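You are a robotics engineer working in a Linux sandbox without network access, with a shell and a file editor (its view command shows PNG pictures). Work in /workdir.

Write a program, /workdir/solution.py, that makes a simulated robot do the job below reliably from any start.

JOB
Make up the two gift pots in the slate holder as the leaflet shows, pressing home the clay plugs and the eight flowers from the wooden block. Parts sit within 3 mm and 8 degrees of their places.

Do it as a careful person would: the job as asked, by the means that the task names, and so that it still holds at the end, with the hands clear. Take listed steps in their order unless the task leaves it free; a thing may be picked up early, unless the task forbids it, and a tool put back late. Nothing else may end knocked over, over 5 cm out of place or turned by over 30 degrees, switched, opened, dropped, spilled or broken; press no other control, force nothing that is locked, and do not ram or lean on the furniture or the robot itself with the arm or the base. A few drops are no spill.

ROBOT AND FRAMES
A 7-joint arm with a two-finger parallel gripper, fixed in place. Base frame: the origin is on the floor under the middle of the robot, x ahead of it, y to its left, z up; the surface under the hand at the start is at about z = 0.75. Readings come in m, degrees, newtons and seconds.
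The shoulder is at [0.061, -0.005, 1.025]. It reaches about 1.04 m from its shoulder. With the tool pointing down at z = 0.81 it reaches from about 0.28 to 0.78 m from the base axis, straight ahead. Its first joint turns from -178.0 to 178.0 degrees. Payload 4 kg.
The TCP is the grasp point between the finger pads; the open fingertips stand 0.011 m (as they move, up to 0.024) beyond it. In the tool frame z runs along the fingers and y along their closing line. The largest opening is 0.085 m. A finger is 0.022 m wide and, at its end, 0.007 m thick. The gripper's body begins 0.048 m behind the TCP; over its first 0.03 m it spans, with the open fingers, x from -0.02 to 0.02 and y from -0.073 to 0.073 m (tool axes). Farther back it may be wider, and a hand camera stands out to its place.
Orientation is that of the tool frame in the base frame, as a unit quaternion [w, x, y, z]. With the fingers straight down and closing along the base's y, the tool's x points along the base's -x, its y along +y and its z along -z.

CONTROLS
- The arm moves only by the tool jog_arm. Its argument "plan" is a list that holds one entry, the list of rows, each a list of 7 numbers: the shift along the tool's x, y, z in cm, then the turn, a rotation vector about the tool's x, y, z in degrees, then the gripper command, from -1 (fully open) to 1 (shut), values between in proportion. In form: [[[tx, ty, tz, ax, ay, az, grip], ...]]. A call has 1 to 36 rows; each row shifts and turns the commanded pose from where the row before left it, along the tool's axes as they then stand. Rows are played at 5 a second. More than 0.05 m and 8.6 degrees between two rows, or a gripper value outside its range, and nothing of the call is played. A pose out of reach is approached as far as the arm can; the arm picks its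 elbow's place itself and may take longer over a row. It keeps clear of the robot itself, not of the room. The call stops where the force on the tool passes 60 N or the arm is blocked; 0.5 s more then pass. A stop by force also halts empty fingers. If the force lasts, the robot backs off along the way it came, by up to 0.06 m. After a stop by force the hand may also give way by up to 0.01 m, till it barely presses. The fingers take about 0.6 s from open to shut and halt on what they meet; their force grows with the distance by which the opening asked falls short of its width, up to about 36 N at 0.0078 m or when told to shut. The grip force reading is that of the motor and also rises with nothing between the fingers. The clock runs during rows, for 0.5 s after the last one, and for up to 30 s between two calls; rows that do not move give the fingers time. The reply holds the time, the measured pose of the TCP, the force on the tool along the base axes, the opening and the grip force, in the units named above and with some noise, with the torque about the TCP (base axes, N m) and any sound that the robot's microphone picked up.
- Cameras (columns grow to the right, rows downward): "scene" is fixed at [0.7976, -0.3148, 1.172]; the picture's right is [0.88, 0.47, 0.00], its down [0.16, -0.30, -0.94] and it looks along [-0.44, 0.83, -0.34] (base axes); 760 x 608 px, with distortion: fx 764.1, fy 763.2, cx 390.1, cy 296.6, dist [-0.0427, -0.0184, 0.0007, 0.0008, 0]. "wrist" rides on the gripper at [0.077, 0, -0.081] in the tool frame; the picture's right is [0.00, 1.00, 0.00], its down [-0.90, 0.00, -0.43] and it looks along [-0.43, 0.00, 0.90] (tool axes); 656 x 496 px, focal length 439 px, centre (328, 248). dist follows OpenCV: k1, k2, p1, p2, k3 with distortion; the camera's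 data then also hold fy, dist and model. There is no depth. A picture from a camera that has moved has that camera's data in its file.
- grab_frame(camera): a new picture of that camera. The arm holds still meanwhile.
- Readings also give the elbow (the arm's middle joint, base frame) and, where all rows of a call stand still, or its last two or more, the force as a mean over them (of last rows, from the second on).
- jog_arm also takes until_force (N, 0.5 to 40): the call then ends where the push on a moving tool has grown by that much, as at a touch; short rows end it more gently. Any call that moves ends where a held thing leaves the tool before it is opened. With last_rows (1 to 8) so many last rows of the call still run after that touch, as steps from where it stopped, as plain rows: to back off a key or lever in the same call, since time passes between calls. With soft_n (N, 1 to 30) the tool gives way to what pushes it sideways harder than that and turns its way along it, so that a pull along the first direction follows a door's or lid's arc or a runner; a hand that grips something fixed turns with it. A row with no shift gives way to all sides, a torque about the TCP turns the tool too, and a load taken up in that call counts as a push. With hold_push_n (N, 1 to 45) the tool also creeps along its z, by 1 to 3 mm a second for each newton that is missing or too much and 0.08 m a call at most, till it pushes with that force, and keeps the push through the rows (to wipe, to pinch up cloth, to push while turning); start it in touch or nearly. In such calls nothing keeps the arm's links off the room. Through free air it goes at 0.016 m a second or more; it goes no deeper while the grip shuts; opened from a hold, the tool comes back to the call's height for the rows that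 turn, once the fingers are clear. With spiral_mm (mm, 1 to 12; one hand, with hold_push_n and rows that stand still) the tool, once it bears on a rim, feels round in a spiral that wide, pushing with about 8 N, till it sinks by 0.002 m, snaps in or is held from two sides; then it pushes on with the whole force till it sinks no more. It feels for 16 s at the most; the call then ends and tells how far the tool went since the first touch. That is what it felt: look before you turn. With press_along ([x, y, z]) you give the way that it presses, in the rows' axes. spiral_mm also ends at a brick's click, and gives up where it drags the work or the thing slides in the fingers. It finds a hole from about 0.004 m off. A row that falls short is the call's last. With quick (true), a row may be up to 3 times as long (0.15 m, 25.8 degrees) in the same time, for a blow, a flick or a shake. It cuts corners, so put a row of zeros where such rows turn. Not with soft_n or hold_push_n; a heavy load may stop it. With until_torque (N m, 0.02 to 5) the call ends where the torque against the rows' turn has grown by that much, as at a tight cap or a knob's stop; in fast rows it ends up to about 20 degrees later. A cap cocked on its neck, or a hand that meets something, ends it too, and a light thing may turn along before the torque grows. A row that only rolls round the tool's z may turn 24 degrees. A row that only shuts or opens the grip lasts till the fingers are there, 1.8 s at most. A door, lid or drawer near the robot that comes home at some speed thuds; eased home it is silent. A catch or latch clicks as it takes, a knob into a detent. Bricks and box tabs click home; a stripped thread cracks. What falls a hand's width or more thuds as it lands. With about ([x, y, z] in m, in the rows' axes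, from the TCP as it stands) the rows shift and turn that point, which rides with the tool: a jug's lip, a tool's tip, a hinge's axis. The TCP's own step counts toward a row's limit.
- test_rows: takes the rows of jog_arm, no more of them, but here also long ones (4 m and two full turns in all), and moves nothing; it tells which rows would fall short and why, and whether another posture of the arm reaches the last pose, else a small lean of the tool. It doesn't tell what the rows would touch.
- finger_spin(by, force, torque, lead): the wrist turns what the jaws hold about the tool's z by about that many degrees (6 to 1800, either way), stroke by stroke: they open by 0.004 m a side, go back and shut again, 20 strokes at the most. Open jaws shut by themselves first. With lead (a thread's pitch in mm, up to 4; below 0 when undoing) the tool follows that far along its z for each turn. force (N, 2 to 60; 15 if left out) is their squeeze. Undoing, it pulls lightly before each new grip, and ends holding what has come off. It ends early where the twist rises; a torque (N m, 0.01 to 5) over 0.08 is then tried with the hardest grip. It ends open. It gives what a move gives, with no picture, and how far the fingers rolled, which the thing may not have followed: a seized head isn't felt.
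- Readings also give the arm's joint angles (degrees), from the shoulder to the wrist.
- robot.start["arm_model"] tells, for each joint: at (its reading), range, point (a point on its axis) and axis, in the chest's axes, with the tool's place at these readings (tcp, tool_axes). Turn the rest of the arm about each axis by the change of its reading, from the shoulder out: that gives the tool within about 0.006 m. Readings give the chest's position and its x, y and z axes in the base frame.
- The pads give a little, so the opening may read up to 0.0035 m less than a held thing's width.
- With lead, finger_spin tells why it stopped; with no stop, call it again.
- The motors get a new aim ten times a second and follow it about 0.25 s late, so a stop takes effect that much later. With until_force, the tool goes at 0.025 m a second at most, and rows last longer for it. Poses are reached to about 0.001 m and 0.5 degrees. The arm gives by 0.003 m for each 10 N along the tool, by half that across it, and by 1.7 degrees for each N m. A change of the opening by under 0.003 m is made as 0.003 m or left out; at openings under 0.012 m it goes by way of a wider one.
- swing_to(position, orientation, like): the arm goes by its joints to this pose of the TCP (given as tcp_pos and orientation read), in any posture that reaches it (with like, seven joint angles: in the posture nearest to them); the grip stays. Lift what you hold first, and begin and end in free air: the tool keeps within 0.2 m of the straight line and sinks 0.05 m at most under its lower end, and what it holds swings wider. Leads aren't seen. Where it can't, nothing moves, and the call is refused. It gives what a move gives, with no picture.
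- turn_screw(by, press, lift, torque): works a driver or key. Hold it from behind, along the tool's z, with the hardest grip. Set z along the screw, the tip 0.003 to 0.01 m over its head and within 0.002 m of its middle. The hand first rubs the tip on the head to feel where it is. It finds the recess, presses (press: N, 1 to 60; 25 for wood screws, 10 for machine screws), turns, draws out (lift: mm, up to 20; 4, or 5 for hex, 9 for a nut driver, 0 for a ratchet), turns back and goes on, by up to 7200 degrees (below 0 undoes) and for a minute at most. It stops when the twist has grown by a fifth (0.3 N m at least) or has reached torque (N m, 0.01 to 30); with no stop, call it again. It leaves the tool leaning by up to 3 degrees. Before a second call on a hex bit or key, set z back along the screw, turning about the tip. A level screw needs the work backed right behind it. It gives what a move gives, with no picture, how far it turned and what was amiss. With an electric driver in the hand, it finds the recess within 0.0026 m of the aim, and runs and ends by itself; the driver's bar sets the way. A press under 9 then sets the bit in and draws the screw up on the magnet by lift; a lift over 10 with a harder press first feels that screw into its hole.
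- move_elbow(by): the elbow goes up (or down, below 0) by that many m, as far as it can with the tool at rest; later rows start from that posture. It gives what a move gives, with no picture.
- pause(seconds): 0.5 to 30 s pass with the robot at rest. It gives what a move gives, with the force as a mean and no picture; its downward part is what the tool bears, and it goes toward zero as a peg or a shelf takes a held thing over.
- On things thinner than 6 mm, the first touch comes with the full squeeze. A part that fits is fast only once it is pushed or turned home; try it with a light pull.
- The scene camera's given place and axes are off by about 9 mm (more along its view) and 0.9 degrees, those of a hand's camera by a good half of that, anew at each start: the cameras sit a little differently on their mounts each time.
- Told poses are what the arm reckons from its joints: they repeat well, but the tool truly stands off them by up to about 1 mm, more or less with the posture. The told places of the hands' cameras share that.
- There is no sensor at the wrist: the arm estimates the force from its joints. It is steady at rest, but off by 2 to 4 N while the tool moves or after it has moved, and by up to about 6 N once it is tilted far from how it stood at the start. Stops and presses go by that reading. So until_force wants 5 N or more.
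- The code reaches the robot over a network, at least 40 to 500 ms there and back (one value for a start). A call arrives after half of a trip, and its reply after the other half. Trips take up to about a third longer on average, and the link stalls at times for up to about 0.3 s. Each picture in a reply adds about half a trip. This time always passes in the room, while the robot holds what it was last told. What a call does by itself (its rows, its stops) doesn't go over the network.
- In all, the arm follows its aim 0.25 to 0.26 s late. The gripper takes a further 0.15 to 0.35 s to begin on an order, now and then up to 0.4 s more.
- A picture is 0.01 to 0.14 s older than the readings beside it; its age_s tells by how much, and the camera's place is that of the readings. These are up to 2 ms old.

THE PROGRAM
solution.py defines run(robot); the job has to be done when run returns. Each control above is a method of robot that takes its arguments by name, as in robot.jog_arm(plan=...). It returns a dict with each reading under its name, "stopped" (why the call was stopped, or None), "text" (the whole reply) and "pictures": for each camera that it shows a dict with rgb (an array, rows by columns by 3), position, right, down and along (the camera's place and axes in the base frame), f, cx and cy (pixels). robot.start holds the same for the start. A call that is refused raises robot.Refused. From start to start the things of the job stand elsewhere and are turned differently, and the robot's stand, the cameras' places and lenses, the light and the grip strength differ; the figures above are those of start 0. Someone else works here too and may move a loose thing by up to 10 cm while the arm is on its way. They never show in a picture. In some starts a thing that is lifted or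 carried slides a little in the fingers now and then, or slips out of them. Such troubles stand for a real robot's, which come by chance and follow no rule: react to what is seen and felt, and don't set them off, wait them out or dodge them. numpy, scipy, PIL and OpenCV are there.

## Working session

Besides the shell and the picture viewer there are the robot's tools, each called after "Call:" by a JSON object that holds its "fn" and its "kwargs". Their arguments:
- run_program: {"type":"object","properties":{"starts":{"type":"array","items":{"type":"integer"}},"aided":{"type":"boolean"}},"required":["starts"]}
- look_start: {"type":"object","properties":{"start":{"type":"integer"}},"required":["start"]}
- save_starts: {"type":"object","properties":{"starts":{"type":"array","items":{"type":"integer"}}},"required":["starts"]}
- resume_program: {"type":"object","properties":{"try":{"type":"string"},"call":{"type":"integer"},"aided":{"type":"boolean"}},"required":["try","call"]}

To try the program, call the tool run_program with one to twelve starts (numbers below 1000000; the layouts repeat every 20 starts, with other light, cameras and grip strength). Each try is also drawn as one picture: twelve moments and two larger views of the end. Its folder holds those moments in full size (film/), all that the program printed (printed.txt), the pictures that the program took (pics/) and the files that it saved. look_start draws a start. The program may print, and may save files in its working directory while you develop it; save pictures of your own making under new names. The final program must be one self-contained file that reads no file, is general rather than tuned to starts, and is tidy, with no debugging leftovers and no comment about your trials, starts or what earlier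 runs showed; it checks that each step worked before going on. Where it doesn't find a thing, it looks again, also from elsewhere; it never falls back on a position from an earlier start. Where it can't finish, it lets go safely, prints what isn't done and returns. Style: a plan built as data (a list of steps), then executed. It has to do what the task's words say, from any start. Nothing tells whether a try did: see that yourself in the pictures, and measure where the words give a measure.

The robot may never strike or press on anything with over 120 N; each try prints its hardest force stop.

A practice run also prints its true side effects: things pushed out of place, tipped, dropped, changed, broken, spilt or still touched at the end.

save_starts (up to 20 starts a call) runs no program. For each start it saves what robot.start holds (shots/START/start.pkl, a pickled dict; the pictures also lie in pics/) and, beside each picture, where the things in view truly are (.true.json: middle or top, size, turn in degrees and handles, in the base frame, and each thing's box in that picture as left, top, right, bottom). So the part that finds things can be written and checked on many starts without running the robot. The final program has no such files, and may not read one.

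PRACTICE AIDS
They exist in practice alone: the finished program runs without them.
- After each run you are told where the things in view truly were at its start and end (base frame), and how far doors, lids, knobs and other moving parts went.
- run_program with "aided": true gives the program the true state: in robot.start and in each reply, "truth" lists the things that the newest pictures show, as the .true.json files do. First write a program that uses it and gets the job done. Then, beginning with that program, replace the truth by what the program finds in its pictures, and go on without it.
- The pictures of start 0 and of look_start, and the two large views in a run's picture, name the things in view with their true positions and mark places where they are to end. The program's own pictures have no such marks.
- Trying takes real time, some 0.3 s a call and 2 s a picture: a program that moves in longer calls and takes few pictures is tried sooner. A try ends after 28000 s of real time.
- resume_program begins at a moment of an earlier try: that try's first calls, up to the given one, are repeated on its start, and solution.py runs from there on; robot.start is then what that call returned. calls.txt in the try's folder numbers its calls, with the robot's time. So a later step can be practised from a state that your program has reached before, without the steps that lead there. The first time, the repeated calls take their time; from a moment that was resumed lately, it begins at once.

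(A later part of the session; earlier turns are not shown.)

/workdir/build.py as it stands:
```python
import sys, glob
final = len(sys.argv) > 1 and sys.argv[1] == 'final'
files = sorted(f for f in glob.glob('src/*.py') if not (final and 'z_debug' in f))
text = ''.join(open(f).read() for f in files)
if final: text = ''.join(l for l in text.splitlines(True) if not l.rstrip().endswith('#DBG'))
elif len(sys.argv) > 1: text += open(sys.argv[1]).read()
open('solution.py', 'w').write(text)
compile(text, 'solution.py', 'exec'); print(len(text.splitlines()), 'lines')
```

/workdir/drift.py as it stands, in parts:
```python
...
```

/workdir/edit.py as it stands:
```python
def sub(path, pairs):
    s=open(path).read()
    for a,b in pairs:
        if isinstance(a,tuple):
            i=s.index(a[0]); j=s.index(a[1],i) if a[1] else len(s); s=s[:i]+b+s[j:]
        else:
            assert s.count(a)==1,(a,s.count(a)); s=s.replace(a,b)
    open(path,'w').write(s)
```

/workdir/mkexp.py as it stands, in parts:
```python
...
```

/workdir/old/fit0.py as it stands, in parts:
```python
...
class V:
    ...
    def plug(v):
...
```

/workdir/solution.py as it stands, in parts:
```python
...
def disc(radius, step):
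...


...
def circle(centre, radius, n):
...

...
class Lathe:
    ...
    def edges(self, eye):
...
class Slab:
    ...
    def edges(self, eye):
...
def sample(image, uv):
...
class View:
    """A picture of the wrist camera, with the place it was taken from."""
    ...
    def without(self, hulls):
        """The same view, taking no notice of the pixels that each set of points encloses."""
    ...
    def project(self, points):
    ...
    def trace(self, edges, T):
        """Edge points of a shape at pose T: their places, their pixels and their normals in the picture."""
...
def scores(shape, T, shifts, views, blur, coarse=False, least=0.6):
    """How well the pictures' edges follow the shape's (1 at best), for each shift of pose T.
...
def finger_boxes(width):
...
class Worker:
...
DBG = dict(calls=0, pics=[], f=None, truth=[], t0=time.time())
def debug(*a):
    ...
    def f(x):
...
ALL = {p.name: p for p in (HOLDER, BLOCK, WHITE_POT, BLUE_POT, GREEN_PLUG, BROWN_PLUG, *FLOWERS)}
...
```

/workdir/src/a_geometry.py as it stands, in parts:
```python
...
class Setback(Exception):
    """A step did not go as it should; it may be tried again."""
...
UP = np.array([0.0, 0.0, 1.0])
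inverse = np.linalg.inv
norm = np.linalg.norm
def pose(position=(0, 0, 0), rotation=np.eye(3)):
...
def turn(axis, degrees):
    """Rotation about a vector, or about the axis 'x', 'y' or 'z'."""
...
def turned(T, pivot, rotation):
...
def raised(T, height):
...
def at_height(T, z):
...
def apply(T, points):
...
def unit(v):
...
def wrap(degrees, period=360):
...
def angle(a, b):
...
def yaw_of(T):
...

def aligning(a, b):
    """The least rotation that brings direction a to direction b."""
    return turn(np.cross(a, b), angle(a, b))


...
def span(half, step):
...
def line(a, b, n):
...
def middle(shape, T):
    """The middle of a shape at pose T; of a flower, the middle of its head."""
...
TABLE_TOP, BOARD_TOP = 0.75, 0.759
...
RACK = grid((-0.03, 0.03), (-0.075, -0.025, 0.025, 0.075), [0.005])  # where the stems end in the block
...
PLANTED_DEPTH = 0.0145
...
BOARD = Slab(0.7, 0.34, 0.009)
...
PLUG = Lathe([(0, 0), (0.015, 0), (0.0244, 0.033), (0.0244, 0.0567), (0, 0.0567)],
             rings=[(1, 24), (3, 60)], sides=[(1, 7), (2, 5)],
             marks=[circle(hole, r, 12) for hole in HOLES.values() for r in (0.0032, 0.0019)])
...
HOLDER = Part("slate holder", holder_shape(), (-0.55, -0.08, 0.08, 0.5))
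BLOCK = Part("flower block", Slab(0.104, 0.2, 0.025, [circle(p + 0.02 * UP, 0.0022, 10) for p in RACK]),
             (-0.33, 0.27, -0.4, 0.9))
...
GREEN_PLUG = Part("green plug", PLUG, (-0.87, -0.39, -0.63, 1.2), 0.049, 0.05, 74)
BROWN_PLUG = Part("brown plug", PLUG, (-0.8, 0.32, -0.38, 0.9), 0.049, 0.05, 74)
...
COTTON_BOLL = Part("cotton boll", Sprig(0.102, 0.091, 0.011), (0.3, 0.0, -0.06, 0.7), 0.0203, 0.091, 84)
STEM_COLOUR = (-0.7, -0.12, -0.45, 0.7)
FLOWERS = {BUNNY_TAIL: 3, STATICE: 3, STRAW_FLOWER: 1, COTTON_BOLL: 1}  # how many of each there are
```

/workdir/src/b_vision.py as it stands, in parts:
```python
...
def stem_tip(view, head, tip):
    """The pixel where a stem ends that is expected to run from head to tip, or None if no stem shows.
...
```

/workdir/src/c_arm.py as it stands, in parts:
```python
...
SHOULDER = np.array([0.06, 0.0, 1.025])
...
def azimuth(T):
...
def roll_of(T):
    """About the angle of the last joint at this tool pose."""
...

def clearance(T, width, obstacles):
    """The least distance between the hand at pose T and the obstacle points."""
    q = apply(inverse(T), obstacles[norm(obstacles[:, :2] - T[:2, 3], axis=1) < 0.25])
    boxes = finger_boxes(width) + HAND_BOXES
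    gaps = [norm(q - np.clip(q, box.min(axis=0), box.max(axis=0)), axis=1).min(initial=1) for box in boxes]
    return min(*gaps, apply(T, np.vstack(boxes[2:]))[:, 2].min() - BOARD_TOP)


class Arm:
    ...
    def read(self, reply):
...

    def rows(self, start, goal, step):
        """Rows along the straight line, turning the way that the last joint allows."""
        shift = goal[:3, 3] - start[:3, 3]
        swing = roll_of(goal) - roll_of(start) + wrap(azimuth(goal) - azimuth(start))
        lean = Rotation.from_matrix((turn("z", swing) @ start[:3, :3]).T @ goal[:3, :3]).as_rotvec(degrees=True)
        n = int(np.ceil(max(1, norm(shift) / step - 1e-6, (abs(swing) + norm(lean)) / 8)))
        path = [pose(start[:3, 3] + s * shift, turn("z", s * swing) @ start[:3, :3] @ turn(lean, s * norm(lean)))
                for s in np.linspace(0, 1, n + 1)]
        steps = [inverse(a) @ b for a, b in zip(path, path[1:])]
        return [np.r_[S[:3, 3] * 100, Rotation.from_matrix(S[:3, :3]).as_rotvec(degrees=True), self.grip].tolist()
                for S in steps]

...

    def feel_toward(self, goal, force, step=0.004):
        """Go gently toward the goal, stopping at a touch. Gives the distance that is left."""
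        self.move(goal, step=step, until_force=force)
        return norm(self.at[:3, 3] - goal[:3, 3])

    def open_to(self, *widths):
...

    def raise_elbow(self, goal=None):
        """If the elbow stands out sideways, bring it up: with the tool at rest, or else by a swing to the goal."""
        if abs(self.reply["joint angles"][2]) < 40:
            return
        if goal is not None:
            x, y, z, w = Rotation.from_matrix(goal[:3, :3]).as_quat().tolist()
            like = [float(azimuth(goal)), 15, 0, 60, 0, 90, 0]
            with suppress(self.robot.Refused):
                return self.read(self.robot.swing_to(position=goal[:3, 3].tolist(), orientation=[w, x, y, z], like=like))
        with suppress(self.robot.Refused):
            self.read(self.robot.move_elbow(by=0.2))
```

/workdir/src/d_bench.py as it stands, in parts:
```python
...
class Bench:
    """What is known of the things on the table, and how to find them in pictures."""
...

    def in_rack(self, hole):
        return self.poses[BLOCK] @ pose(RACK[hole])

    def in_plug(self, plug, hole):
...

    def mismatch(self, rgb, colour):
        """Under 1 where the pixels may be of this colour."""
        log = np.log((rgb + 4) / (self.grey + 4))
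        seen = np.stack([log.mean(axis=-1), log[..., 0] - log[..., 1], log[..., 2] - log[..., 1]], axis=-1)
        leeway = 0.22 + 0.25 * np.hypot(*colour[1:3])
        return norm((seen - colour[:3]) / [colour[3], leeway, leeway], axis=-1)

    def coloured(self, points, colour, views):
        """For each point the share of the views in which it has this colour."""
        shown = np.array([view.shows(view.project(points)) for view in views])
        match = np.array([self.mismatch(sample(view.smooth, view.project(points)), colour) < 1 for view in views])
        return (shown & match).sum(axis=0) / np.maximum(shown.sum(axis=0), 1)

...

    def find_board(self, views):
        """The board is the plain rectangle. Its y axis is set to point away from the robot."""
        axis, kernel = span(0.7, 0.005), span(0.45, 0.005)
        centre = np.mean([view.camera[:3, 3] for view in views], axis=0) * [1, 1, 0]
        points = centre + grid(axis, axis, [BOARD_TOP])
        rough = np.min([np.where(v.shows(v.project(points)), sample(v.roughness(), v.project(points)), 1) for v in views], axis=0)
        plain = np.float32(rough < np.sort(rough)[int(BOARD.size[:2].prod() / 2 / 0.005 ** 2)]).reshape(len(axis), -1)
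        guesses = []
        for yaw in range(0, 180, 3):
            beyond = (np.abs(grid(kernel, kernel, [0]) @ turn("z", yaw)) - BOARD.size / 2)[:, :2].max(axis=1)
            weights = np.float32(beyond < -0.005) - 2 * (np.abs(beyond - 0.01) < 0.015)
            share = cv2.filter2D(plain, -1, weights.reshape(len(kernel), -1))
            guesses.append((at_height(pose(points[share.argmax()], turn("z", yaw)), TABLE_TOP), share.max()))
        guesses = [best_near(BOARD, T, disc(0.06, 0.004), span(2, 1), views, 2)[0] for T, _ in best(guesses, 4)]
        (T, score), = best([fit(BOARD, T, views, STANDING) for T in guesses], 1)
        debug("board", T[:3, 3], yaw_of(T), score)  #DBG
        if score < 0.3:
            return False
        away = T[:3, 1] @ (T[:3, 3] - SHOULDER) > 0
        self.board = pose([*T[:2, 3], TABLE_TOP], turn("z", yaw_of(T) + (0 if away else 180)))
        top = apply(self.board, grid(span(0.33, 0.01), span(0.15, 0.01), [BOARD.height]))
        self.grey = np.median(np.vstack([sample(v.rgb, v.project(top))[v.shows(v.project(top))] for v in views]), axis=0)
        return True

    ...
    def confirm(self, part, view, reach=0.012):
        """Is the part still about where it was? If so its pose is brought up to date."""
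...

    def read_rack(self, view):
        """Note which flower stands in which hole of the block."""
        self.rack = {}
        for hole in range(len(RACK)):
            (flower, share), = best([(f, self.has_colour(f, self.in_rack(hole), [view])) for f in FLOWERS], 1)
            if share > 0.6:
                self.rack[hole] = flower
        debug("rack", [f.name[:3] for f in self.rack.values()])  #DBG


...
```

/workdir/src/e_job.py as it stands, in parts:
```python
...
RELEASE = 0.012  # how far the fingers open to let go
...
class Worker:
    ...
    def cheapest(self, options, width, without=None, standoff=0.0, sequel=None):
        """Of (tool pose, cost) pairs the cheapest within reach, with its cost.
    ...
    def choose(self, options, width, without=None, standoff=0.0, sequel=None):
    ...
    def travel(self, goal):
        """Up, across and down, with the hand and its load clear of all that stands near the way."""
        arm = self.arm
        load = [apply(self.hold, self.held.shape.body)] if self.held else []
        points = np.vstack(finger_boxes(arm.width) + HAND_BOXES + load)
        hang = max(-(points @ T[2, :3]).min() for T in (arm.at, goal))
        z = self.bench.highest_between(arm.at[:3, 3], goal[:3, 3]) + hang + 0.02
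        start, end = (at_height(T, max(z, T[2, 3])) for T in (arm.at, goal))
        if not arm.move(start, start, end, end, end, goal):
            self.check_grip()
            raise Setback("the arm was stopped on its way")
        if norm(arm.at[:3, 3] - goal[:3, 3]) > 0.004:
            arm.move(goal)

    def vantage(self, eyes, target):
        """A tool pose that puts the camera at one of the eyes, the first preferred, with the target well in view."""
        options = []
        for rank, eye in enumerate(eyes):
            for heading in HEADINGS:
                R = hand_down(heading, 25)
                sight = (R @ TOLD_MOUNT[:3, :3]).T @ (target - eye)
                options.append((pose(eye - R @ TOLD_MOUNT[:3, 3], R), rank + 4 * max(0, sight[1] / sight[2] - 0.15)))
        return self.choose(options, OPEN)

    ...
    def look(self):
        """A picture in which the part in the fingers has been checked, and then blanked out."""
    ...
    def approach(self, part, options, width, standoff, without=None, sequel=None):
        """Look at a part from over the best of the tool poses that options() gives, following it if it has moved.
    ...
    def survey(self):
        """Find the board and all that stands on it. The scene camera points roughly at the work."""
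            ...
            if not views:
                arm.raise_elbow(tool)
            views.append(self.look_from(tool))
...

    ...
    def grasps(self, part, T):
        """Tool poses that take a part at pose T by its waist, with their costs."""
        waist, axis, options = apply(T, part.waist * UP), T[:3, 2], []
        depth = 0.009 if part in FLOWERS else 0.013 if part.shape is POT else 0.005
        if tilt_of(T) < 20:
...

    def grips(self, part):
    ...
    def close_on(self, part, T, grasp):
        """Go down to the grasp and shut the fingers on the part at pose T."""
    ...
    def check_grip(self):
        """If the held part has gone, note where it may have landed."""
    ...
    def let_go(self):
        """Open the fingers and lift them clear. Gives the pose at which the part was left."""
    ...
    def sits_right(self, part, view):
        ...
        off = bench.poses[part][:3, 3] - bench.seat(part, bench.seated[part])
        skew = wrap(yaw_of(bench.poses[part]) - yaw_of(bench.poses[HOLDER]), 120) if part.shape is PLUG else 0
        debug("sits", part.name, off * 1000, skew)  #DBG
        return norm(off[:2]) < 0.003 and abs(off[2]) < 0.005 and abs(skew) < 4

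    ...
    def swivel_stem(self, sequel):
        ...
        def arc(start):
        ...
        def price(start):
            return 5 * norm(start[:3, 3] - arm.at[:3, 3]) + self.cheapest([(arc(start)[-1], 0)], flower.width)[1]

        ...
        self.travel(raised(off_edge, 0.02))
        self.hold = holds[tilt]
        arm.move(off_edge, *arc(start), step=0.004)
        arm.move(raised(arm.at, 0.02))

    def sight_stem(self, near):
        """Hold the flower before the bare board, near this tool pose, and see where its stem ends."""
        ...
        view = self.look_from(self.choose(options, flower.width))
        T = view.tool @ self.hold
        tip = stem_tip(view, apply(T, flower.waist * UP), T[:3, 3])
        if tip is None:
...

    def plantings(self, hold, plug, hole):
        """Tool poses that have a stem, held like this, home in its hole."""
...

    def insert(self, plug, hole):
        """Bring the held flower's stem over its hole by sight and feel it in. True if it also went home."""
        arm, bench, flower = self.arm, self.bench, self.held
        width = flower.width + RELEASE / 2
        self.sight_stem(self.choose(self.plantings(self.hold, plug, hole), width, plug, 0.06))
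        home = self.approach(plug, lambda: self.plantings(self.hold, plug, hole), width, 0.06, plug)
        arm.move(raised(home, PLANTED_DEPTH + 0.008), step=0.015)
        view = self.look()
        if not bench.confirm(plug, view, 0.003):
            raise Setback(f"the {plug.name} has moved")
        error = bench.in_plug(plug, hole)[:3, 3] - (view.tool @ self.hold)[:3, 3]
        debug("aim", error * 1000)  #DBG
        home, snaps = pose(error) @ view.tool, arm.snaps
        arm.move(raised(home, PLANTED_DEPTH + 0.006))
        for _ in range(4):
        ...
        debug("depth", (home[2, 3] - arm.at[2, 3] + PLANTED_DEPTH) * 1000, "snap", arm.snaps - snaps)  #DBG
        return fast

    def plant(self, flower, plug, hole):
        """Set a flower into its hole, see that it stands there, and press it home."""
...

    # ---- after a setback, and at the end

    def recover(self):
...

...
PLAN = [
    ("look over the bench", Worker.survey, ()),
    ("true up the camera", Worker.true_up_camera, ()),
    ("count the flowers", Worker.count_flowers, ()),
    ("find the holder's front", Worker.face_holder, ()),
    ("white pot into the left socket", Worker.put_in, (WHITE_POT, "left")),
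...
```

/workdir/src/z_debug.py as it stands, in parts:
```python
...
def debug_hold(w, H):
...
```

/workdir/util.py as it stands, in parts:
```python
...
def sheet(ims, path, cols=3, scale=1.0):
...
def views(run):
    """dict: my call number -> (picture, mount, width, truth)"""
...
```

```bash
cd /workdir && cat > e.py <<'E'
from edit import sub
sub('src/a_geometry.py', [
("STEM_COLOUR = (-0.7, -0.12, -0.45, 0.7)", "STEM_COLOUR = (-0.8, -0.12, -0.5, 0.75)"),
("def aligning(a, b):", '''def alike(S, T, distance):
    """Whether two poses are within this distance and about 4 degrees of each other."""
    return norm(S[:3, 3] - T[:3, 3]) < distance and norm(S[:3, :3] - T[:3, :3]) < 0.1


def aligning(a, b):'''),
])
sub('src/c_arm.py', [
("def clearance(T, width, obstacles):", '''def drawn_in(T):
    """Pose T, brought level toward the robot as far as it takes to be within reach."""
    inward = unit((SHOULDER - T[:3, 3]) * [1, 1, 0])
    return next(filter(within_reach, (pose(d * inward) @ T for d in np.arange(0, 0.15, 0.01))), T)


def way(start, goal, step):
    """Poses along the straight line to the goal, turning in the sense that the last joint allows."""
    shift = goal[:3, 3] - start[:3, 3]
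    swing = roll_of(goal) - roll_of(start) + wrap(azimuth(goal) - azimuth(start))
    lean = Rotation.from_matrix((turn("z", swing) @ start[:3, :3]).T @ goal[:3, :3]).as_rotvec(degrees=True)
    n = int(np.ceil(max(1, norm(shift) / step - 1e-6, (abs(swing) + norm(lean)) / 8)))
    return [pose(start[:3, 3] + s * shift, turn("z", s * swing) @ start[:3, :3] @ turn(lean, s * norm(lean)))
            for s in np.arange(1, n + 1) / n]


def clearance(T, width, obstacles):'''),
(("    def rows(self, start", "    def feel_toward"), '''    def row(self, start, goal):
        S = inverse(start) @ goal
        return np.r_[S[:3, 3] * 100, Rotation.from_matrix(S[:3, :3]).as_rotvec(degrees=True), self.grip].tolist()

    def move(self, *goals, step=0.035, **options):
        """Go through the goals. False if the arm was stopped or fell short on the way."""
        path = [self.at] + [T for a, b in zip((self.at,) + goals, goals) for T in way(a, b, step)]
        path += [] if options else path[-1:] * 2
        for i in range(0, len(path) - 1, 36):
            leg = path[i:i + 37]
            self.read(self.robot.jog_arm(plan=[list(map(self.row, leg, leg[1:]))], **options))
            if self.reply["stopped"] or not alike(self.at, leg[-1], 0.012):
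                return False
        return True

    def swing_to(self, goal):
        """Go by the joints to the goal, arriving with the elbow up."""
        x, y, z, w = Rotation.from_matrix(goal[:3, :3]).as_quat().tolist()
        like = [float(azimuth(goal)), 15, 0, 60, 0, 90, float(roll_of(goal))]
        with suppress(self.robot.Refused):
            self.read(self.robot.swing_to(position=goal[:3, 3].tolist(), orientation=[w, x, y, z], like=like))

'''),
(("    def raise_elbow", None), '''    def raise_elbow(self):
        if abs(self.reply["joint angles"][2]) > 40:
            with suppress(self.robot.Refused):
                self.read(self.robot.move_elbow(by=0.2))
'''),
])
sub('src/d_bench.py', [
("        return self.poses[BLOCK] @ pose(RACK[hole])", '''        block = self.poses[BLOCK]
        return at_height(block, BOARD_TOP if block[2, 3] > BOARD_TOP - BOARD.height / 2 else TABLE_TOP) @ pose(RACK[hole])'''),
(("    def mismatch", "    def coloured"), '''    def hue_at(self, points, view):
        """The colours that the view shows at these points, in the terms of a part's colour."""
        log = np.log((sample(view.smooth, view.project(points)) + 4) / (self.grey + 4))
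        return np.stack([log.mean(axis=-1), log[..., 0] - log[..., 1], log[..., 2] - log[..., 1]], axis=-1)

'''),
("        match = np.array([self.mismatch(sample(view.smooth, view.project(points)), colour) < 1 for view in views])",
'''        leeway = [colour[3]] + 2 * [0.22 + 0.25 * np.hypot(*colour[1:3])]
        match = np.array([norm((self.hue_at(points, view) - colour[:3]) / leeway, axis=-1) < 1 for view in views])'''),
("    def find_board(self, views):", '''    def stem_strays(self, flower, T, view):
        """Whether the stem of a held flower, thought to be at pose T, shows to one side of that."""
        leans, stem = span(14, 1), line(0.003 * UP, (flower.waist - 0.022) * UP, 20)[:, :3]
        points = np.array([apply(turned(T, middle(flower.shape, T), turn(view.tool[:3, 0], lean)), stem) for lean in leans])
        mismatch = norm((self.hue_at(points, view) - STEM_COLOUR[:3]) / [1, 0.15, 0.4], axis=-1)
        likeness = np.exp(-mismatch ** 2).mean(axis=1)
        debug("strays", likeness[abs(leans) >= 3].max() - likeness[abs(leans) <= 1].max(), leans[likeness.argmax()], likeness.max())  #DBG
        return likeness[abs(leans) >= 3].max() > likeness[abs(leans) <= 1].max() + 0.1

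    def find_board(self, views):'''),
])
sub('src/e_job.py', [
(("        start, end = (at_height(T, max(z", "    def vantage"), '''        start, end = (drawn_in(at_height(T, max(z, T[2, 3]))) for T in (arm.at, goal))
        if not arm.move(start, start, end, end, end, goal) and not arm.reply["stopped"]:
            arm.move(drawn_in(at_height(arm.at, max(z + 0.05, arm.at[2, 3]))))
            arm.swing_to(drawn_in(raised(end, 0.05)))
            arm.move(end, end, goal)
        self.check_grip()
        if arm.reply["stopped"] or not (alike(arm.at, goal, 0.004) or arm.move(goal)):
            raise Setback("the arm did not get where it was to go")

'''),
("                arm.raise_elbow(tool)", "                arm.swing_to(tool)"),
("depth = 0.009 if part in FLOWERS", "depth = 0.01 if part in FLOWERS"),
('''        self.sight_stem(self.choose(self.plantings(self.hold, plug, hole), width, plug, 0.06))
        home = self.approach(plug, lambda: self.plantings(self.hold, plug, hole), width, 0.06, plug)
        arm.move(raised(home, PLANTED_DEPTH + 0.008), step=0.015)
        view = self.look()
        if not bench.confirm(plug, view, 0.003):
            raise Setback(f"the {plug.name} has moved")
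        error = bench.in_plug(plug, hole)[:3, 3] - (view.tool @ self.hold)[:3, 3]
        debug("aim", error * 1000)  #DBG
        home, snaps = pose(error) @ view.tool, arm.snaps
''', '''        home, snaps = self.aim(plug, hole), arm.snaps
'''),
('''    def insert(self, plug, hole):
        """Bring the held flower's stem over its hole by sight and feel it in. True if it also went home."""
        arm, bench, flower = self.arm, self.bench, self.held
        width = flower.width + RELEASE / 2
''', '''    def aim(self, plug, hole):
        """Bring the held flower's stem over its hole by sight. Gives the tool pose at which it is home."""
        bench, flower, width = self.bench, self.held, self.held.width + RELEASE / 2
        for _ in range(3):
            self.sight_stem(self.choose(self.plantings(self.hold, plug, hole), width, plug, 0.06))
            home = self.approach(plug, lambda: self.plantings(self.hold, plug, hole), width, 0.06, plug)
            self.arm.move(raised(home, PLANTED_DEPTH + 0.008), step=0.015)
            view = self.look()
            if not bench.stem_strays(flower, view.tool @ self.hold, view):
                break
        if not bench.confirm(plug, view, 0.003):
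            raise Setback(f"the {plug.name} has moved")
        error = bench.in_plug(plug, hole)[:3, 3] - (view.tool @ self.hold)[:3, 3]
        debug("aim", error * 1000)  #DBG
        return pose(error) @ view.tool

    def insert(self, plug, hole):
        """Feel the held flower's stem into its hole. True if it also went home."""
        arm, bench, flower = self.arm, self.bench, self.held
'''),
('''        return fast

    def plant''', '''        if not fast and self.grips(flower) and bench.stem_strays(flower, arm.at @ self.hold, arm.look()):
            raise Setback(f"the stem of the {flower.name} has missed its hole")
        return fast

    def plant'''),
('''            return 5 * norm(start[:3, 3] - arm.at[:3, 3]) + self.cheapest([(arc(start)[-1], 0)], flower.width)[1]''',
'''            stretch = 30 * max(0, norm((start[:3, 3] - SHOULDER)[:2]) - 0.55)
            return 5 * norm(start[:3, 3] - arm.at[:3, 3]) + stretch + self.cheapest([(arc(start)[-1], 0)], flower.width)[1]'''),
('''        self.hold = holds[tilt]
        arm.move(off_edge, *arc(start), step=0.004)
''', '''        arm.move(off_edge, *arc(start), step=0.004)
        swivelled = 1 - (angle(arm.at[:3, 2], arc(start)[-1][:3, 2]) / angle(start[:3, 2], arc(start)[-1][:3, 2]))
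        self.hold = holds[tilt]
'''),
])
sub('src/e_job.py', [('''        swivelled = 1 - (angle(arm.at[:3, 2], arc(start)[-1][:3, 2]) / angle(start[:3, 2], arc(start)[-1][:3, 2]))
''', '')])
E
python3 e.py && python3 build.py && grep -n "mismatch" solution.py && sed -n '/def swivel_stem/,/def sight_stem/p' solution.py | tail -14
```

```text
1421 lines
697:        mismatch = norm((self.hue_at(points, view) - STEM_COLOUR[:3]) / [1, 0.15, 0.4], axis=-1)
698:        likeness = np.exp(-mismatch ** 2).mean(axis=1)
            stretch = 30 * max(0, norm((start[:3, 3] - SHOULDER)[:2]) - 0.55)
            return 5 * norm(start[:3, 3] - arm.at[:3, 3]) + stretch + self.cheapest([(arc(start)[-1], 0)], flower.width)[1]

        chosen = self.choose(starts(), flower.width, None, 0.05, price)
        bench.refit_board(self.look_from(self.above(chosen[:3, 3], 0.3)))
        start = min((T for T, _ in starts()), key=lambda T: norm(T - chosen))
        off_edge = pose(0.01 * np.sign(bend) * np.cross(start[:3, 1], UP)) @ start
        debug("swivel", bend, tilt, start[:3, 3], off_edge[:3, 3], arc(start)[-1][:3, 3], 180 - tilt_of(start))  #DBG
        self.travel(raised(off_edge, 0.02))
        arm.move(off_edge, *arc(start), step=0.004)
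        self.hold = holds[tilt]
        arm.move(raised(arm.at, 0.02))

    def sight_stem(self, near):
```

```bash
cd /workdir && python3 drift.py 025 019 | cut -c1-200; python3 end_check.py 025 | cut -c1-220
```

```text
019_start68 G -2/1.4 -1/2.0 -2/2.0 +0/2.0 | B +0/1.2 -1/1.2 +0/1.2
019_start69 G +0/0.8 +0/1.1 -1/0.8 -2/0.3 | B +1/0.8 +1/1.1 +0/1.1 +1/0.8
019_start70 G -1/1.8 +1/1.8 +0/1.8 +0/2.4 | B +0/2.4 +0/1.4 +2/1.8 +1/1.8
019_start71 G +0/1.0 -1/1.0 -2/1.0 -1/1.0 | B +2/1.0 +1/1.0 +1/1.4 -1/1.4 +0/1.4
019_start72 G +1/1.4 +2/1.4 +1/1.1 | B +1/0.1 -4/2.2 -3/1.9
019_start74 G +0/1.0 +0/2.0 +0/1.0 -3/1.5 -3/1.0 | B +0/1.5 +1/1.5 +1/1.1 +0/1.5 +1/1.1
019_start75 G -2/0.9 -2/0.6 -1/1.5 -1/0.6 -2/0.6 -3/0.6 | B +2/0.6 +0/1.9 +1/1.3 +1/1.9
019_start76 G +0/0.4 +0/0.7 -1/0.4 +1/1.3 | B +0/0.7 +0/1.0 -1/1.8 +0/1.8 +0/1.0
019_start77 G -1/1.0 +0/1.0 -1/1.0 -1/0.9 +0/1.0 +0/0.9 +0/1.0 | B +0/1.3 +0/2.3 +1/2.3
019_start78 G +0/0.5 -2/0.5 | B +0/1.2 -1/1.2
019_start79 G +0/0.7 +0/0.4 +1/0.4 | B +1/0.4 +2/0.9 +1/0.4 +2/0.9
019_start80 G | B
025_start81 G +0/1.0 +0/2.3 +2/1.0 +1/1.3 +2/1.9 | B +1/0.9 +4/1.0 +4/1.5
025_start82 G +0/0.5 +0/1.2 +0/0.5 +0/1.5 +1/1.2 | B -1/1.1 -2/0.5 -2/1.1 -2/1.8 -2/1.1 -2/1.8 -1/1.8
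025_start83 G +0/0.3 -1/0.3 -3/1.3 -5/0.3 | B +0/0.7 +0/1.2 -1/1.1
025_start84 G +0/1.8 +0/0.9 +2/0.9 +0/1.7 +0/1.6 -1/1.6 | B +0/0.6 -2/0.6
025_start85 G +0/0.6 +0/0.9 +5/0.5 +6/1.5 | B +0/0.9 +4/1.8 +2/1.8 +1/2.3 +2/1.8
025_start86 G +0/1.8 +0/1.0 -2/1.8 -3/1.9 -3/1.8 -4/1.8 | B +0/0.5 +0/1.4 +0/0.5 +1/1.4 +1/1.9
025_start87 G | B
025_start89 G +0/1.9 -1/1.9 -1/1.1 | B +0/1.3 +0/0.3 -1/0.3 -2/0.3
025_start93 G +0/0.6 +0/0.5 +3/1.3 | B +1/0.9 +1/0.6 +2/1.6
025_start98 G +0/1.9 -1/1.9 +0/1.2 -2/1.9 +0/0.6 +0/1.6 | B -1/1.8 -1/1.4 -2/1.4 -1/1.4 +0/1.4
025_start81 whi 1.9 | blu 1.5 | gre 1.9 +2° | bro 1.5 +4° | bun 2.0 | bun 2.2 | bun 1.6 | sta 1.1 | sta 2.3 | sta 1.9 | cot 1.9 | str 1.5
025_start82 whi 1.2 | blu 1.8 | gre 1.2 +1° | bro 1.8 -1° | bun 1.4 | bun 1.0 | bun 1.3 | sta 1.6 | sta 1.1 | sta 1.3 | cot 1.2 | str 1.8
025_start83 whi 0.3 | blu 1.1 | gre 0.3 -5° | bro 1.1 -1° | bun 1.4 | bun 0.7 | bun 1.8 | sta 1.3 | sta 1.6 | sta 1.6 | cot 0.3 | str 1.1
025_start84 whi 1.6 | blu 0.6 | gre 1.6 -1° | bro 0.6 -2° | bun 1.5 | bun 1.5 | bun 1.2 | sta 0.4 | sta 1.2 | sta 1.0 | cot 1.6 | str 0.6
025_start85 whi 1.5 | blu 1.8 | gre 1.5 +6° | bro 1.8 +2° | bun 2.6 | bun 2.1 | bun 0.6 | sta 1.7 | sta 2.5 | sta 1.3 | cot 1.5 | str 1.8
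025_start86 whi 1.8 | blu 1.9 | gre 1.8 -4° | bro 1.9 +1° | bun 2.0 | bun 1.7 | bun 3.1 | sta 2.0 | sta 1.6 | sta 1.5 | cot 1.8 | str 1.9
025_start87 whi 206.0 Z-10 | blu 361.5 Z-10 | gre 365.2 Z-14 +49° | bro 325.2 Z-14 +34° | bun 306.3 Z-53 T1 | bun 293.1 Z-53 T1 | bun 319.0 Z-53 T1 | sta 220.6 Z-53 T1 | sta 212.5 Z-53 T1 | sta 237.7 Z-53 T1 | cot 351.9 
025_start89 whi 1.1 | blu 0.3 | gre 1.1 -1° | bro 0.3 -2° | bun 1.4 | bun 1.6 | bun 1.7 | sta 0.6 | sta 1.4 | sta 1.3 | cot 1.1 | str 0.3
025_start93 whi 1.3 | blu 1.6 | gre 1.3 +3° | bro 1.6 +2° | bun 1.6 | bun 1.1 | bun 0.8 | sta 18.3 Z-5 T22 | sta 2.1 | sta 25.8 | cot 333.6 Z-54 T1 | str 195.3 Z-54 T1
025_start98 whi 1.6 | blu 1.4 | gre 1.6 +0° | bro 1.4 +0° | bun 0.8 | bun 1.0 | bun 0.8 | sta 0.7 | sta 0.9 | sta 0.7 | cot 1.6 | str 1.4
```

```bash
cd /workdir && cat > e.py <<'E'
from edit import sub
sub('src/e_job.py', [
('''        self.hold = holds[tilt]
        arm.move(raised(arm.at, 0.02))
''', '''        self.note_stem_end(apply(start, hold[:3, 3]), arm.at)
        arm.move(raised(arm.at, 0.02))

    def note_stem_end(self, point, tool):
        """With the tool at this pose the held flower's stem is known to run from its head toward the point."""
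        T = tool @ self.hold
        head = middle(self.held.shape, T)
        debug_hold(self, inverse(tool) @ turned(T, head, aligning(T[:3, 2], head - point)))  #DBG
        self.hold = inverse(tool) @ turned(T, head, aligning(T[:3, 2], head - point))
'''),
(("        T = view.tool @ self.hold\n        tip = stem_tip", "    def plantings"), '''        tip, head = apply(view.tool @ self.hold, [0 * UP, flower.waist * UP])
        pixel = stem_tip(view, head, tip)
        if pixel is None:
            raise Setback(f"the stem of the {flower.name} is not to be seen")
        eye, ray = view.camera[:3, 3], view.ray(pixel)
        far = (head - eye) @ ray + np.sqrt(max(0, flower.waist ** 2 - norm(np.cross(head - eye, ray)) ** 2))
        self.note_stem_end(eye + far * ray, view.tool)

'''),
])
E
python3 e.py && python3 build.py
```

```text
1426 lines
```

Call:
{"fn": "run_program", "kwargs": {"starts": [87], "aided": true}}

```text
start 87: the program ran to its end; ended at 524 s after 300 calls; force stops 0; side effects: none; picture: runs/026_start87/film.png
truly, at the start (base frame, m): slate pot holder middle [0.573, 0.009, 0.774], turned -109.0 degrees; white gift pot middle [0.385, 0.079, 0.786], turned -131.0 degrees; blue gift pot middle [0.304, 0.219, 0.786], turned 112.0 degrees; green clay plug middle [0.345, 0.329, 0.788], turned -60.0 degrees; wired bunny tail middle [0.39, -0.231, 0.801], turned -90.0 degrees; wired bunny tail middle [0.44, -0.291, 0.801], turned -90.0 degrees; wired bunny tail middle [0.49, -0.231, 0.801], turned -90.0 degrees; wired cotton boll middle [0.539, -0.29, 0.815], turned -90.0 degrees; brown clay plug middle [0.563, 0.285, 0.788], turned 45.0 degrees; wired statice sprig middle [0.39, -0.291, 0.798], turned -90.0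 degrees; wired statice sprig middle [0.44, -0.231, 0.798], turned -90.0 degrees; wired statice sprig middle [0.49, -0.29, 0.798], turned -90.0 degrees; wired straw flower middle [0.539, -0.23, 0.814], turned -90.0 degrees; grey project board middle [0.465, -0.01, 0.754], turned -90.0 degrees; gift pot pair leaflet middle [0.765, -0.05, 0.883], turned -90.0 degrees; flower block middle [0.465, -0.26, 0.771], turned -90.0 degrees
truly, at the end (base frame, m): slate pot holder middle [0.573, 0.009, 0.774], turned -109.0 degrees; white gift pot middle [0.589, 0.058, 0.796], turned -137.0 degrees; blue gift pot middle [0.556, -0.04, 0.796], turned 66.0 degrees; green clay plug middle [0.589, 0.058, 0.802], turned -111.0 degrees; wired bunny tail middle [0.592, 0.043, 0.854], turned -142.0 degrees; wired bunny tail middle [0.575, 0.063, 0.854], turned -53.0 degrees; wired bunny tail middle [0.601, 0.067, 0.854], turned -53.0 degrees; wired cotton boll middle [0.589, 0.058, 0.869], turned -54.0 degrees; brown clay plug middle [0.556, -0.04, 0.802], turned 12.0 degrees; wired statice sprig middle [0.542, -0.036, 0.851], turned -93.0 degrees; wired statice sprig middle [0.568, -0.03, 0.851], turned 20.0 degrees; wired statice sprig middle [0.56, -0.055, 0.851], turned -68.0 degrees; wired straw flower middle [0.556, -0.04, 0.868], turned -66.0 degrees; grey project board middle [0.465, -0.01, 0.754], turned -90.0 degrees; gift pot pair leaflet middle [0.765, -0.05, 0.883], turned -90.0 degrees; flower block middle [0.465, -0.26, 0.771], turned -90.0 degrees
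Both gift pots are made up.
```

```bash
cd /workdir && python3 drift.py 026; grep -n "strays" runs/026_start87/debug.txt | tr '\n' ';'; tail -1 runs/026_start87/states.txt | cut -c1-60; cat > e.py <<'E'
from edit import sub
sub('src/d_bench.py', [
("    def in_rack(self, hole):", '''    def skew(self, plug):
        """By how many degrees a seated plug misses having a hole to the front."""
        return wrap(yaw_of(self.poses[plug]) - yaw_of(self.poses[HOLDER]), 120)

    def in_rack(self, hole):'''),
])
sub('src/e_job.py', [
('''        skew = wrap(yaw_of(bench.poses[part]) - yaw_of(bench.poses[HOLDER]), 120) if part.shape is PLUG else 0
''', '''        skew = bench.skew(part) if part.shape is PLUG else 0
'''),
("    # ---- after a setback, and at the end\n", '''    def square_up(self, plug):
        """Planting can nudge a pot round in its socket. If it has, turn it back by its middle flower."""
        arm, bench, place = self.arm, self.bench, (plug, "middle")
        flower = bench.planted[place]
        opening = flower.width + 0.02
        arm.open_to(opening)
        for _ in range(3):
            grasp = self.approach(plug, lambda: self.grasps(flower, bench.in_plug(*place)), opening, 0.06, place)
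            debug("skew", bench.skew(plug))  #DBG
            if abs(bench.skew(plug)) < 2.5:
                return
            self.close_on(flower, bench.in_plug(*place), grasp)
            arm.move(turned(arm.at, bench.poses[plug][:3, 3], turn("z", -bench.skew(plug))))
            self.let_go()
            arm.open_to(opening)

    # ---- after a setback, and at the end
'''),
])
E
python3 e.py
cat > h.py <<'E'
def twist_test(w, plug, by):
    real = w.bench.skew
    n = [0]
    def fake(p):
        n[0] += 1
        return real(p) + (by if n[0] <= 3 else 0)
    w.bench.skew = fake
    w.square_up(plug)
    w.bench.skew = real
PLAN.append(("clear the hand", twist_test, (GREEN_PLUG, 6)))
PLAN.append(("t2", twist_test, (BROWN_PLUG, -7)))
E
python3 mkexp.py 026_start87 $(tail -1 runs/026_start87/states.txt | python3 -c "print(eval(input())['call'])") 2 h.py; tail -12 runs/026_start87/calls.txt
```

```text
026_start87 G +0/0.9 +0/0.2 -1/0.2 -2/0.2 -2/0.9 | B +0/0.8 -1/0.8 +0/0.8 +1/0.2
209:126 strays -0.668 1 0.891;247:149 strays -0.556 1 0.869;285:172 strays -0.498 1 0.737;323:195 strays -0.709 1 0.899;361:218 strays -0.377 1 0.52;398:240 strays -0.805 1 0.864;436:263 strays -0.26 -1 0.501;474:286 strays -0.483 0 0.602;{'call': 294, 'step': 'clear the hand', 'mount': [[-0.004904
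1465 lines
289 509.1 s jog_arm
290 510.2 s jog_arm
291 511.4 s jog_arm
292 513.4 s jog_arm
293 515.2 s jog_arm
294 515.2 s grab_frame
295 516.9 s jog_arm
296 518.0 s jog_arm
297 519.8 s jog_arm
298 521.2 s jog_arm
299 524.0 s jog_arm
300 524.0 s grab_frame
```

Call:
{"fn": "resume_program", "kwargs": {"try": "026_start87", "call": 294, "aided": true}}

```text
start 87: the program ran to its end; ended at 591 s after 46 calls; force stops 0; side effects: none; picture: runs/027_start87/film.png
truly, at the start (base frame, m): slate pot holder middle [0.573, 0.009, 0.774], turned -109.0 degrees; white gift pot middle [0.385, 0.079, 0.786], turned -131.0 degrees; blue gift pot middle [0.304, 0.219, 0.786], turned 112.0 degrees; green clay plug middle [0.345, 0.329, 0.788], turned -60.0 degrees; wired bunny tail middle [0.39, -0.231, 0.801], turned -90.0 degrees; wired bunny tail middle [0.44, -0.291, 0.801], turned -90.0 degrees; wired bunny tail middle [0.49, -0.231, 0.801], turned -90.0 degrees; wired cotton boll middle [0.539, -0.29, 0.815], turned -90.0 degrees; brown clay plug middle [0.563, 0.285, 0.788], turned 45.0 degrees; wired statice sprig middle [0.39, -0.291, 0.798], turned -90.0 degrees; wired statice sprig middle [0.44, -0.231, 0.798], turned -90.0 degrees; wired statice sprig middle [0.49, -0.29, 0.798], turned -90.0 degrees; wired straw flower middle [0.539, -0.23, 0.814], turned -90.0 degrees; grey project board middle [0.465, -0.01, 0.754], turned -90.0 degrees; gift pot pair leaflet middle [0.765, -0.05, 0.883], turned -90.0 degrees; flower block middle [0.465, -0.26, 0.771], turned -90.0 degrees
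truly, at the end (base frame, m): slate pot holder middle [0.573, 0.009, 0.774], turned -109.0 degrees; white gift pot middle [0.59, 0.057, 0.796], turned -132.0 degrees; blue gift pot middle [0.557, -0.04, 0.796], turned 72.0 degrees; green clay plug middle [0.59, 0.057, 0.802], turned -107.0 degrees; wired bunny tail middle [0.593, 0.042, 0.854], turned -138.0 degrees; wired bunny tail middle [0.575, 0.061, 0.854], turned -48.0 degrees; wired bunny tail middle [0.601, 0.067, 0.854], turned -48.0 degrees; wired cotton boll middle [0.59, 0.057, 0.869], turned -50.0 degrees; brown clay plug middle [0.557, -0.04, 0.802], turned 19.0 degrees; wired statice sprig middle [0.542, -0.037, 0.851], turned -87.0 degrees; wired statice sprig middle [0.567, -0.029, 0.851], turned 27.0 degrees; wired statice sprig middle [0.561, -0.055, 0.851], turned -61.0 degrees; wired straw flower middle [0.557, -0.04, 0.868], turned -60.0 degrees; grey project board middle [0.465, -0.01, 0.754], turned -90.0 degrees; gift pot pair leaflet middle [0.765, -0.05, 0.883], turned -90.0 degrees; flower block middle [0.465, -0.26, 0.771], turned -90.0 degrees
Not done: []
```

```bash
cd /workdir && grep -v direct runs/027_start87/debug.txt | cut -c1-170 | head -70
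```

```text
0   jog 515 [556.7 -40.3 987. ] F [-0.8 0 -2] w 32.8 g 0 J3 -24.5 J7 -8.7 taken
294 ===== clear the hand
295   jog 517 [556.7 -40.3 986.9] F [-0.8 0.1 -1.9] w 40.9 g 0.1 J3 -24.5 J7 -8.7
295 choose [0.5895 0.0584 0.9219] roll -6.3 lean 0.000115 gap 0.011 cost 0.288
296   jog 520 [589.4  58.9 982.1] F [-0.7 -2.2 0] w 40.9 g 0 J3 -24.3 J7 -16.8
297 fit green plug [0.5895 0.0581 0.8029] yaw -111.2 tilt 0.0 score 0.951 err [0.5 0.1 0.9] -0.17 0
297 skew 3.22
298   jog 521 [589.1  58.  971.9] F [0.6 -1.4 -0.2] w 40.9 g 0.1 J3 -24.1 J7 -16.6
299   jog 524 [589.6  57.9 922.8] F [-0.1 -1.7 -0.3] w 40.9 g 0 J3 -24.4 J7 -18.7
300   jog 526 [589.5  57.9 922.9] F [-0.2 -1.6 -0.2] w 21.3 g 17 J3 -24.4 J7 -18.8
301   jog 528 [589.8  57.6 922.9] F [0.9 -0.9 -0.7] w 21.3 g 17.4 J3 -23.5 J7 -21.5
302   jog 529 [589.8  57.6 922.9] F [0.8 -0.6 -0.7] w 32.5 g 0 J3 -23.5 J7 -21.5
303   jog 531 [589.6  57.8 993.3] F [-0.7 -0.6 -1.6] w 32.5 g 0 J3 -23.9 J7 -19.6
304   jog 532 [589.6  57.8 993.3] F [-0.7 -0.7 -1.7] w 40.3 g 0.1 J3 -23.9 J7 -19.6
304 choose [0.5895 0.0582 0.9221] roll -21.3 lean 0.000115 gap 0.0115 cost 0.256
305   jog 535 [589.1  59.  981.7] F [-0.2 -1.6 -0.8] w 40.3 g 0.1 J3 -20.9 J7 -30.1
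306 fit green plug [0.5901 0.0576 0.803 ] yaw -113.0 tilt 0.0 score 0.951 err [0.1 0.6 1] 2.04 0
306 skew -4.57
307   jog 536 [590.3  56.8 972.3] F [-0.2 -0.6 -0.6] w 40.3 g 0.1 J3 -20.7 J7 -30.2
308   jog 539 [590.6  57.7 921.6] F [0.3 -0.7 -1.9] w 40.3 g 0 J3 -19.7 J7 -31
309   jog 542 [590.4  57.6 921.5] F [0.2 -0.8 -1.4] w 21.3 g 16.6 J3 -19.7 J7 -31
310   jog 543 [590.6  57.7 921.5] F [-1 -0.9 0.2] w 21.3 g 16.7 J3 -22 J7 -27.8
311   jog 544 [590.6  57.7 921.6] F [-0.9 -0.6 0.2] w 32.8 g 0.1 J3 -22 J7 -27.8
312   jog 546 [590.7  58.1 991.5] F [-0.1 -1.8 -2.2] w 32.8 g 0.2 J3 -22.3 J7 -26.1
313   jog 548 [590.7  58.1 991.5] F [0 -1.8 -2.2] w 40.9 g 0.1 J3 -22.3 J7 -26.1
313 choose [0.5901 0.0577 0.9222] roll -21.2 lean 0.000115 gap 0.0114 cost 0.24
314   jog 550 [589.9  58.  982.3] F [-0.4 -0.5 0.3] w 40.9 g 0 J3 -21.1 J7 -30.3
315 fit green plug [0.5904 0.0576 0.803 ] yaw -111.3 tilt 0.0 score 0.948 err [0.4 0.6 1] -1.33 0
315 skew -2.94
316   jog 551 [590.1  57.3 972.3] F [0.2 -0.2 -1.4] w 40.9 g 0 J3 -20.9 J7 -30.4
317   jog 554 [590.1  56.8 921.1] F [0.4 -0.1 1.3] w 40.9 g 0.1 J3 -20 J7 -30.9
318   jog 557 [590.3  56.9 921.8] F [0.8 -0.4 3.2] w 21.3 g 17.2 J3 -20 J7 -30.9
319   jog 558 [591.   56.7 922. ] F [-0.8 0.3 1.6] w 21.3 g 16.7 J3 -20.7 J7 -28.2
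320   jog 560 [590.8  57.  921. ] F [0.1 0.3 -0.6] w 32.8 g 0.1 J3 -20.7 J7 -28.2
321   jog 561 [590.2  57.5 991.9] F [-1.7 -0.1 -2.9] w 32.8 g 0 J3 -22.6 J7 -27.4
322   jog 563 [590.2  57.5 991.9] F [-1.6 0 -3] w 40.9 g 0 J3 -22.6 J7 -27.4
322 ===== t2
323   jog 564 [590.2  57.4 991.8] F [-1.7 -0.2 -2.9] w 40.9 g 0 J3 -22.6 J7 -27.4
323 choose [ 0.5564 -0.04    0.9211] roll -10.4 lean 0.000115 gap 0.0152 cost 0.09
324   jog 567 [556.3 -40.1 980.9] F [0.6 -0.7 -1.4] w 40.9 g 0.1 J3 -21.1 J7 -19.2
325 fit brown plug [ 0.5566 -0.0401  0.8031] yaw 12.0 tilt 0.0 score 0.941 err [0.6 -0.1 1.1] -0.0177 0
325 skew -6.63
326   jog 568 [556.7 -40.1 971.1] F [-0.5 -0.6 -1.1] w 40.9 g 0 J3 -20.9 J7 -19.4
327   jog 571 [556.5 -39.6 921.6] F [0.3 -1.7 0.2] w 40.9 g 0 J3 -19.7 J7 -20.8
328   jog 574 [556.5 -39.6 921.8] F [0.3 -1.8 0.2] w 21.3 g 17.1 J3 -19.7 J7 -20.8
329   jog 575 [556.7 -39.2 921.9] F [-0.3 -1.3 0.2] w 21.3 g 17.1 J3 -22.9 J7 -16
330   jog 576 [556.1 -40.  921.9] F [-0.3 -1.4 0.1] w 32.8 g 0 J3 -22.9 J7 -15.9
331   jog 578 [556.5 -40.2 991.6] F [0.3 -1.8 -0.8] w 32.8 g 0 J3 -23.4 J7 -13.9
332   jog 579 [556.5 -40.2 991.6] F [0.2 -1.8 -0.8] w 40.9 g 0.2 J3 -23.4 J7 -13.9
332 choose [ 0.5566 -0.0401  0.9213] roll 4.61 lean 0.000115 gap 0.0147 cost 0.0671
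333   jog 582 [556.6 -39.4 981.3] F [0.1 -1.3 0.9] w 40.9 g 0.1 J3 -25.2 J7 -6
334 fit brown plug [ 0.5568 -0.0399  0.8032] yaw 11.6 tilt 0.0 score 0.89 err [-0.2 0.1 1.2] -7.37 0
334 skew 0.0139
334 ===== clear the hand
335   jog 584 [556.6 -39.5 981.2] F [0 -1.3 0.9] w 60.8 g 0.1 J3 -25.2 J7 -6
336   jog 585 [556.6 -39.4 981.2] F [0 -1.3 1] w 60.8 g 0.1 J3 -25.2 J7 -6
337   jog 587 [556.6 -39.4 981.2] F [0 -1.3 1] w 85.1 g 0.1 J3 -25.2 J7 -6
338   jog 588 [ 556.2  -40.  1050.5] F [-0.3 -0.7 -1.4] w 85.1 g 0.1 J3 -25.2 J7 -4.4
338 choose [0.5376 0.0093 1.0529] roll -1.12 lean 25 gap 0.122 cost 0.0348
339   jog 591 [ 537.3    9.3 1052.5] F [-0.3 -1.2 -1.2] w 85.1 g 0 J3 -28 J7 -8.1
```

```bash
cd /workdir && cat > e.py <<'E'
from edit import sub
sub('src/d_bench.py', [
("    def read_rack(self, view):", '''    def turn_to_flowers(self, plug, view):
        """The holes of a planted plug are hidden: see how it is turned by its flowers instead."""
        flowers = [(flower, self.in_plug(*place)) for place, flower in self.planted.items() if place[0] is plug]
        centre, shifts = self.poses[plug][:3, 3], disc(0.002, 0.0005)

        def match(spin):
            return sum(scores(f.shape, turned(T, centre, spin), shifts, [view], 1.5) for f, T in flowers).max()

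        self.poses[plug] = turned(self.poses[plug], centre, max((turn("z", a) for a in span(20, 0.5)), key=match))

    def read_rack(self, view):'''),
])
E
python3 e.py && python3 build.py && cat > t_yaw.py <<'E'
import sys,re,glob,time
from solution import *
import solution
solution.debug=lambda *a:None
from util import views
E=[]
for d in sorted(sum([glob.glob(f'runs/{a}_*') for a in sys.argv[1:]],[])):
    S=[eval(l) for l in open(d+'/states.txt')]; V=views(d[5:]); out=[]
    for step,plug in (('straw flower into the brown plug, middle',GREEN_PLUG),('clear the hand',BROWN_PLUG)):
        s=[s for s in S if s['step']==step]
        if not s or (plug.name,'middle') not in s[0]['planted']: continue
        s=s[0]; n=max(k for k in V if k<=s['call']); p,mount,w,tr=V[n]; view=View(p,mount); view=view.without([apply(view.tool,b) for b in finger_boxes(w)])
        b=Bench(); b.board=np.array(s['board']); b.grey=np.array(s['grey']); b.poses={ALL[p]:np.array(T) for p,T in s['poses'].items()}; b.seated={ALL[p]:x for p,x in s['seated'].items()}
        b.planted={(ALL[p],h):ALL[f] for (p,h),f in s['planted'].items()}
        b.poses[plug]=b.poses[plug]@pose(rotation=turn('z',7.2))
        ok=b.confirm(plug,view); t0=time.time(); b.turn_to_flowers(plug,view); t0=time.time()-t0
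        t=[t for t in tr if t['name'].startswith(plug.name[:5]+' clay')][0]
        e=wrap(yaw_of(b.poses[plug])-t['yaw'],120); E.append(e); out.append('%s %.1f'%(ok,e))
    print(d[5:],out,'%.1fs'%t0)
print(np.mean(E),np.std(E))
E
python3 t_yaw.py 023 025 026
```

```text
1456 lines
023_start80 ['True 0.2', 'True 6.4'] 0.2s
025_start81 ['True 3.3', 'True 1.7'] 0.2s
025_start82 ['True 0.7', 'True -10.9'] 0.3s
025_start83 ['True -2.0', 'True -12.2'] 0.2s
025_start84 ['True 4.7', 'True -1.9'] 0.2s
025_start85 ['True -4.4', 'True 11.7'] 0.2s
025_start86 ['True -4.2', 'True 2.0'] 0.2s
025_start87 [] 0.2s
025_start89 ['True -5.4', 'True 16.9'] 0.2s
025_start93 [] 0.2s
025_start98 ['True 2.9', 'True -12.4'] 0.2s
026_start87 ['True 2.0', 'True 10.7'] 0.2s
0.48281144377706936 7.488603709237247
```

```bash
cd /workdir && cat > t_yaw2.py <<'E'
import sys,re,glob,time
from solution import *
import solution
solution.debug=lambda *a:None
from util import views,sheet
ims=[]
for d in ['runs/025_start82','runs/025_start89','runs/025_start85']:
    S=[eval(l) for l in open(d+'/states.txt')]; V=views(d[5:]); out=[]
    for step,plug in (('straw flower into the brown plug, middle',GREEN_PLUG),('clear the hand',BROWN_PLUG)):
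        s=[s for s in S if s['step']==step][0]
        n=max(k for k in V if k<=s['call']); p,mount,w,tr=V[n]; view=View(p,mount)
        b=Bench(); b.poses={ALL[p]:np.array(T) for p,T in s['poses'].items()}
        b.planted={(ALL[p],h):ALL[f] for (p,h),f in s['planted'].items()}
        t=[t for t in tr if t['name'].startswith(plug.name[:5]+' clay')][0]
        b.poses[plug]=pose(b.poses[plug][:3,3],turn('z',yaw_of(b.poses[plug])-wrap(yaw_of(b.poses[plug])-t['yaw'],120)))
        c=view.project(apply(b.poses[plug],0.08*UP)).astype(int); x0,y0=max(0,c[0]-90),max(0,c[1]-100)
        im=cv2.resize(p['rgb'][y0:y0+200,x0:x0+180],None,fx=2.5,fy=2.5,interpolation=cv2.INTER_CUBIC)
        for pl,f in b.planted.items():
            if pl[0] is plug:
                T=b.in_plug(*pl); uv=view.trace(f.shape.edges(view.eye(T)),T)[1]
                for u in uv: cv2.circle(im,tuple(((u-[x0,y0]+0.5)*2.5).astype(int)),1,(255,0,0),-1)
        ims.append(im)
sheet(ims,'v/a.png',3)
E
python3 t_yaw2.py
```

```text
(no output)
```

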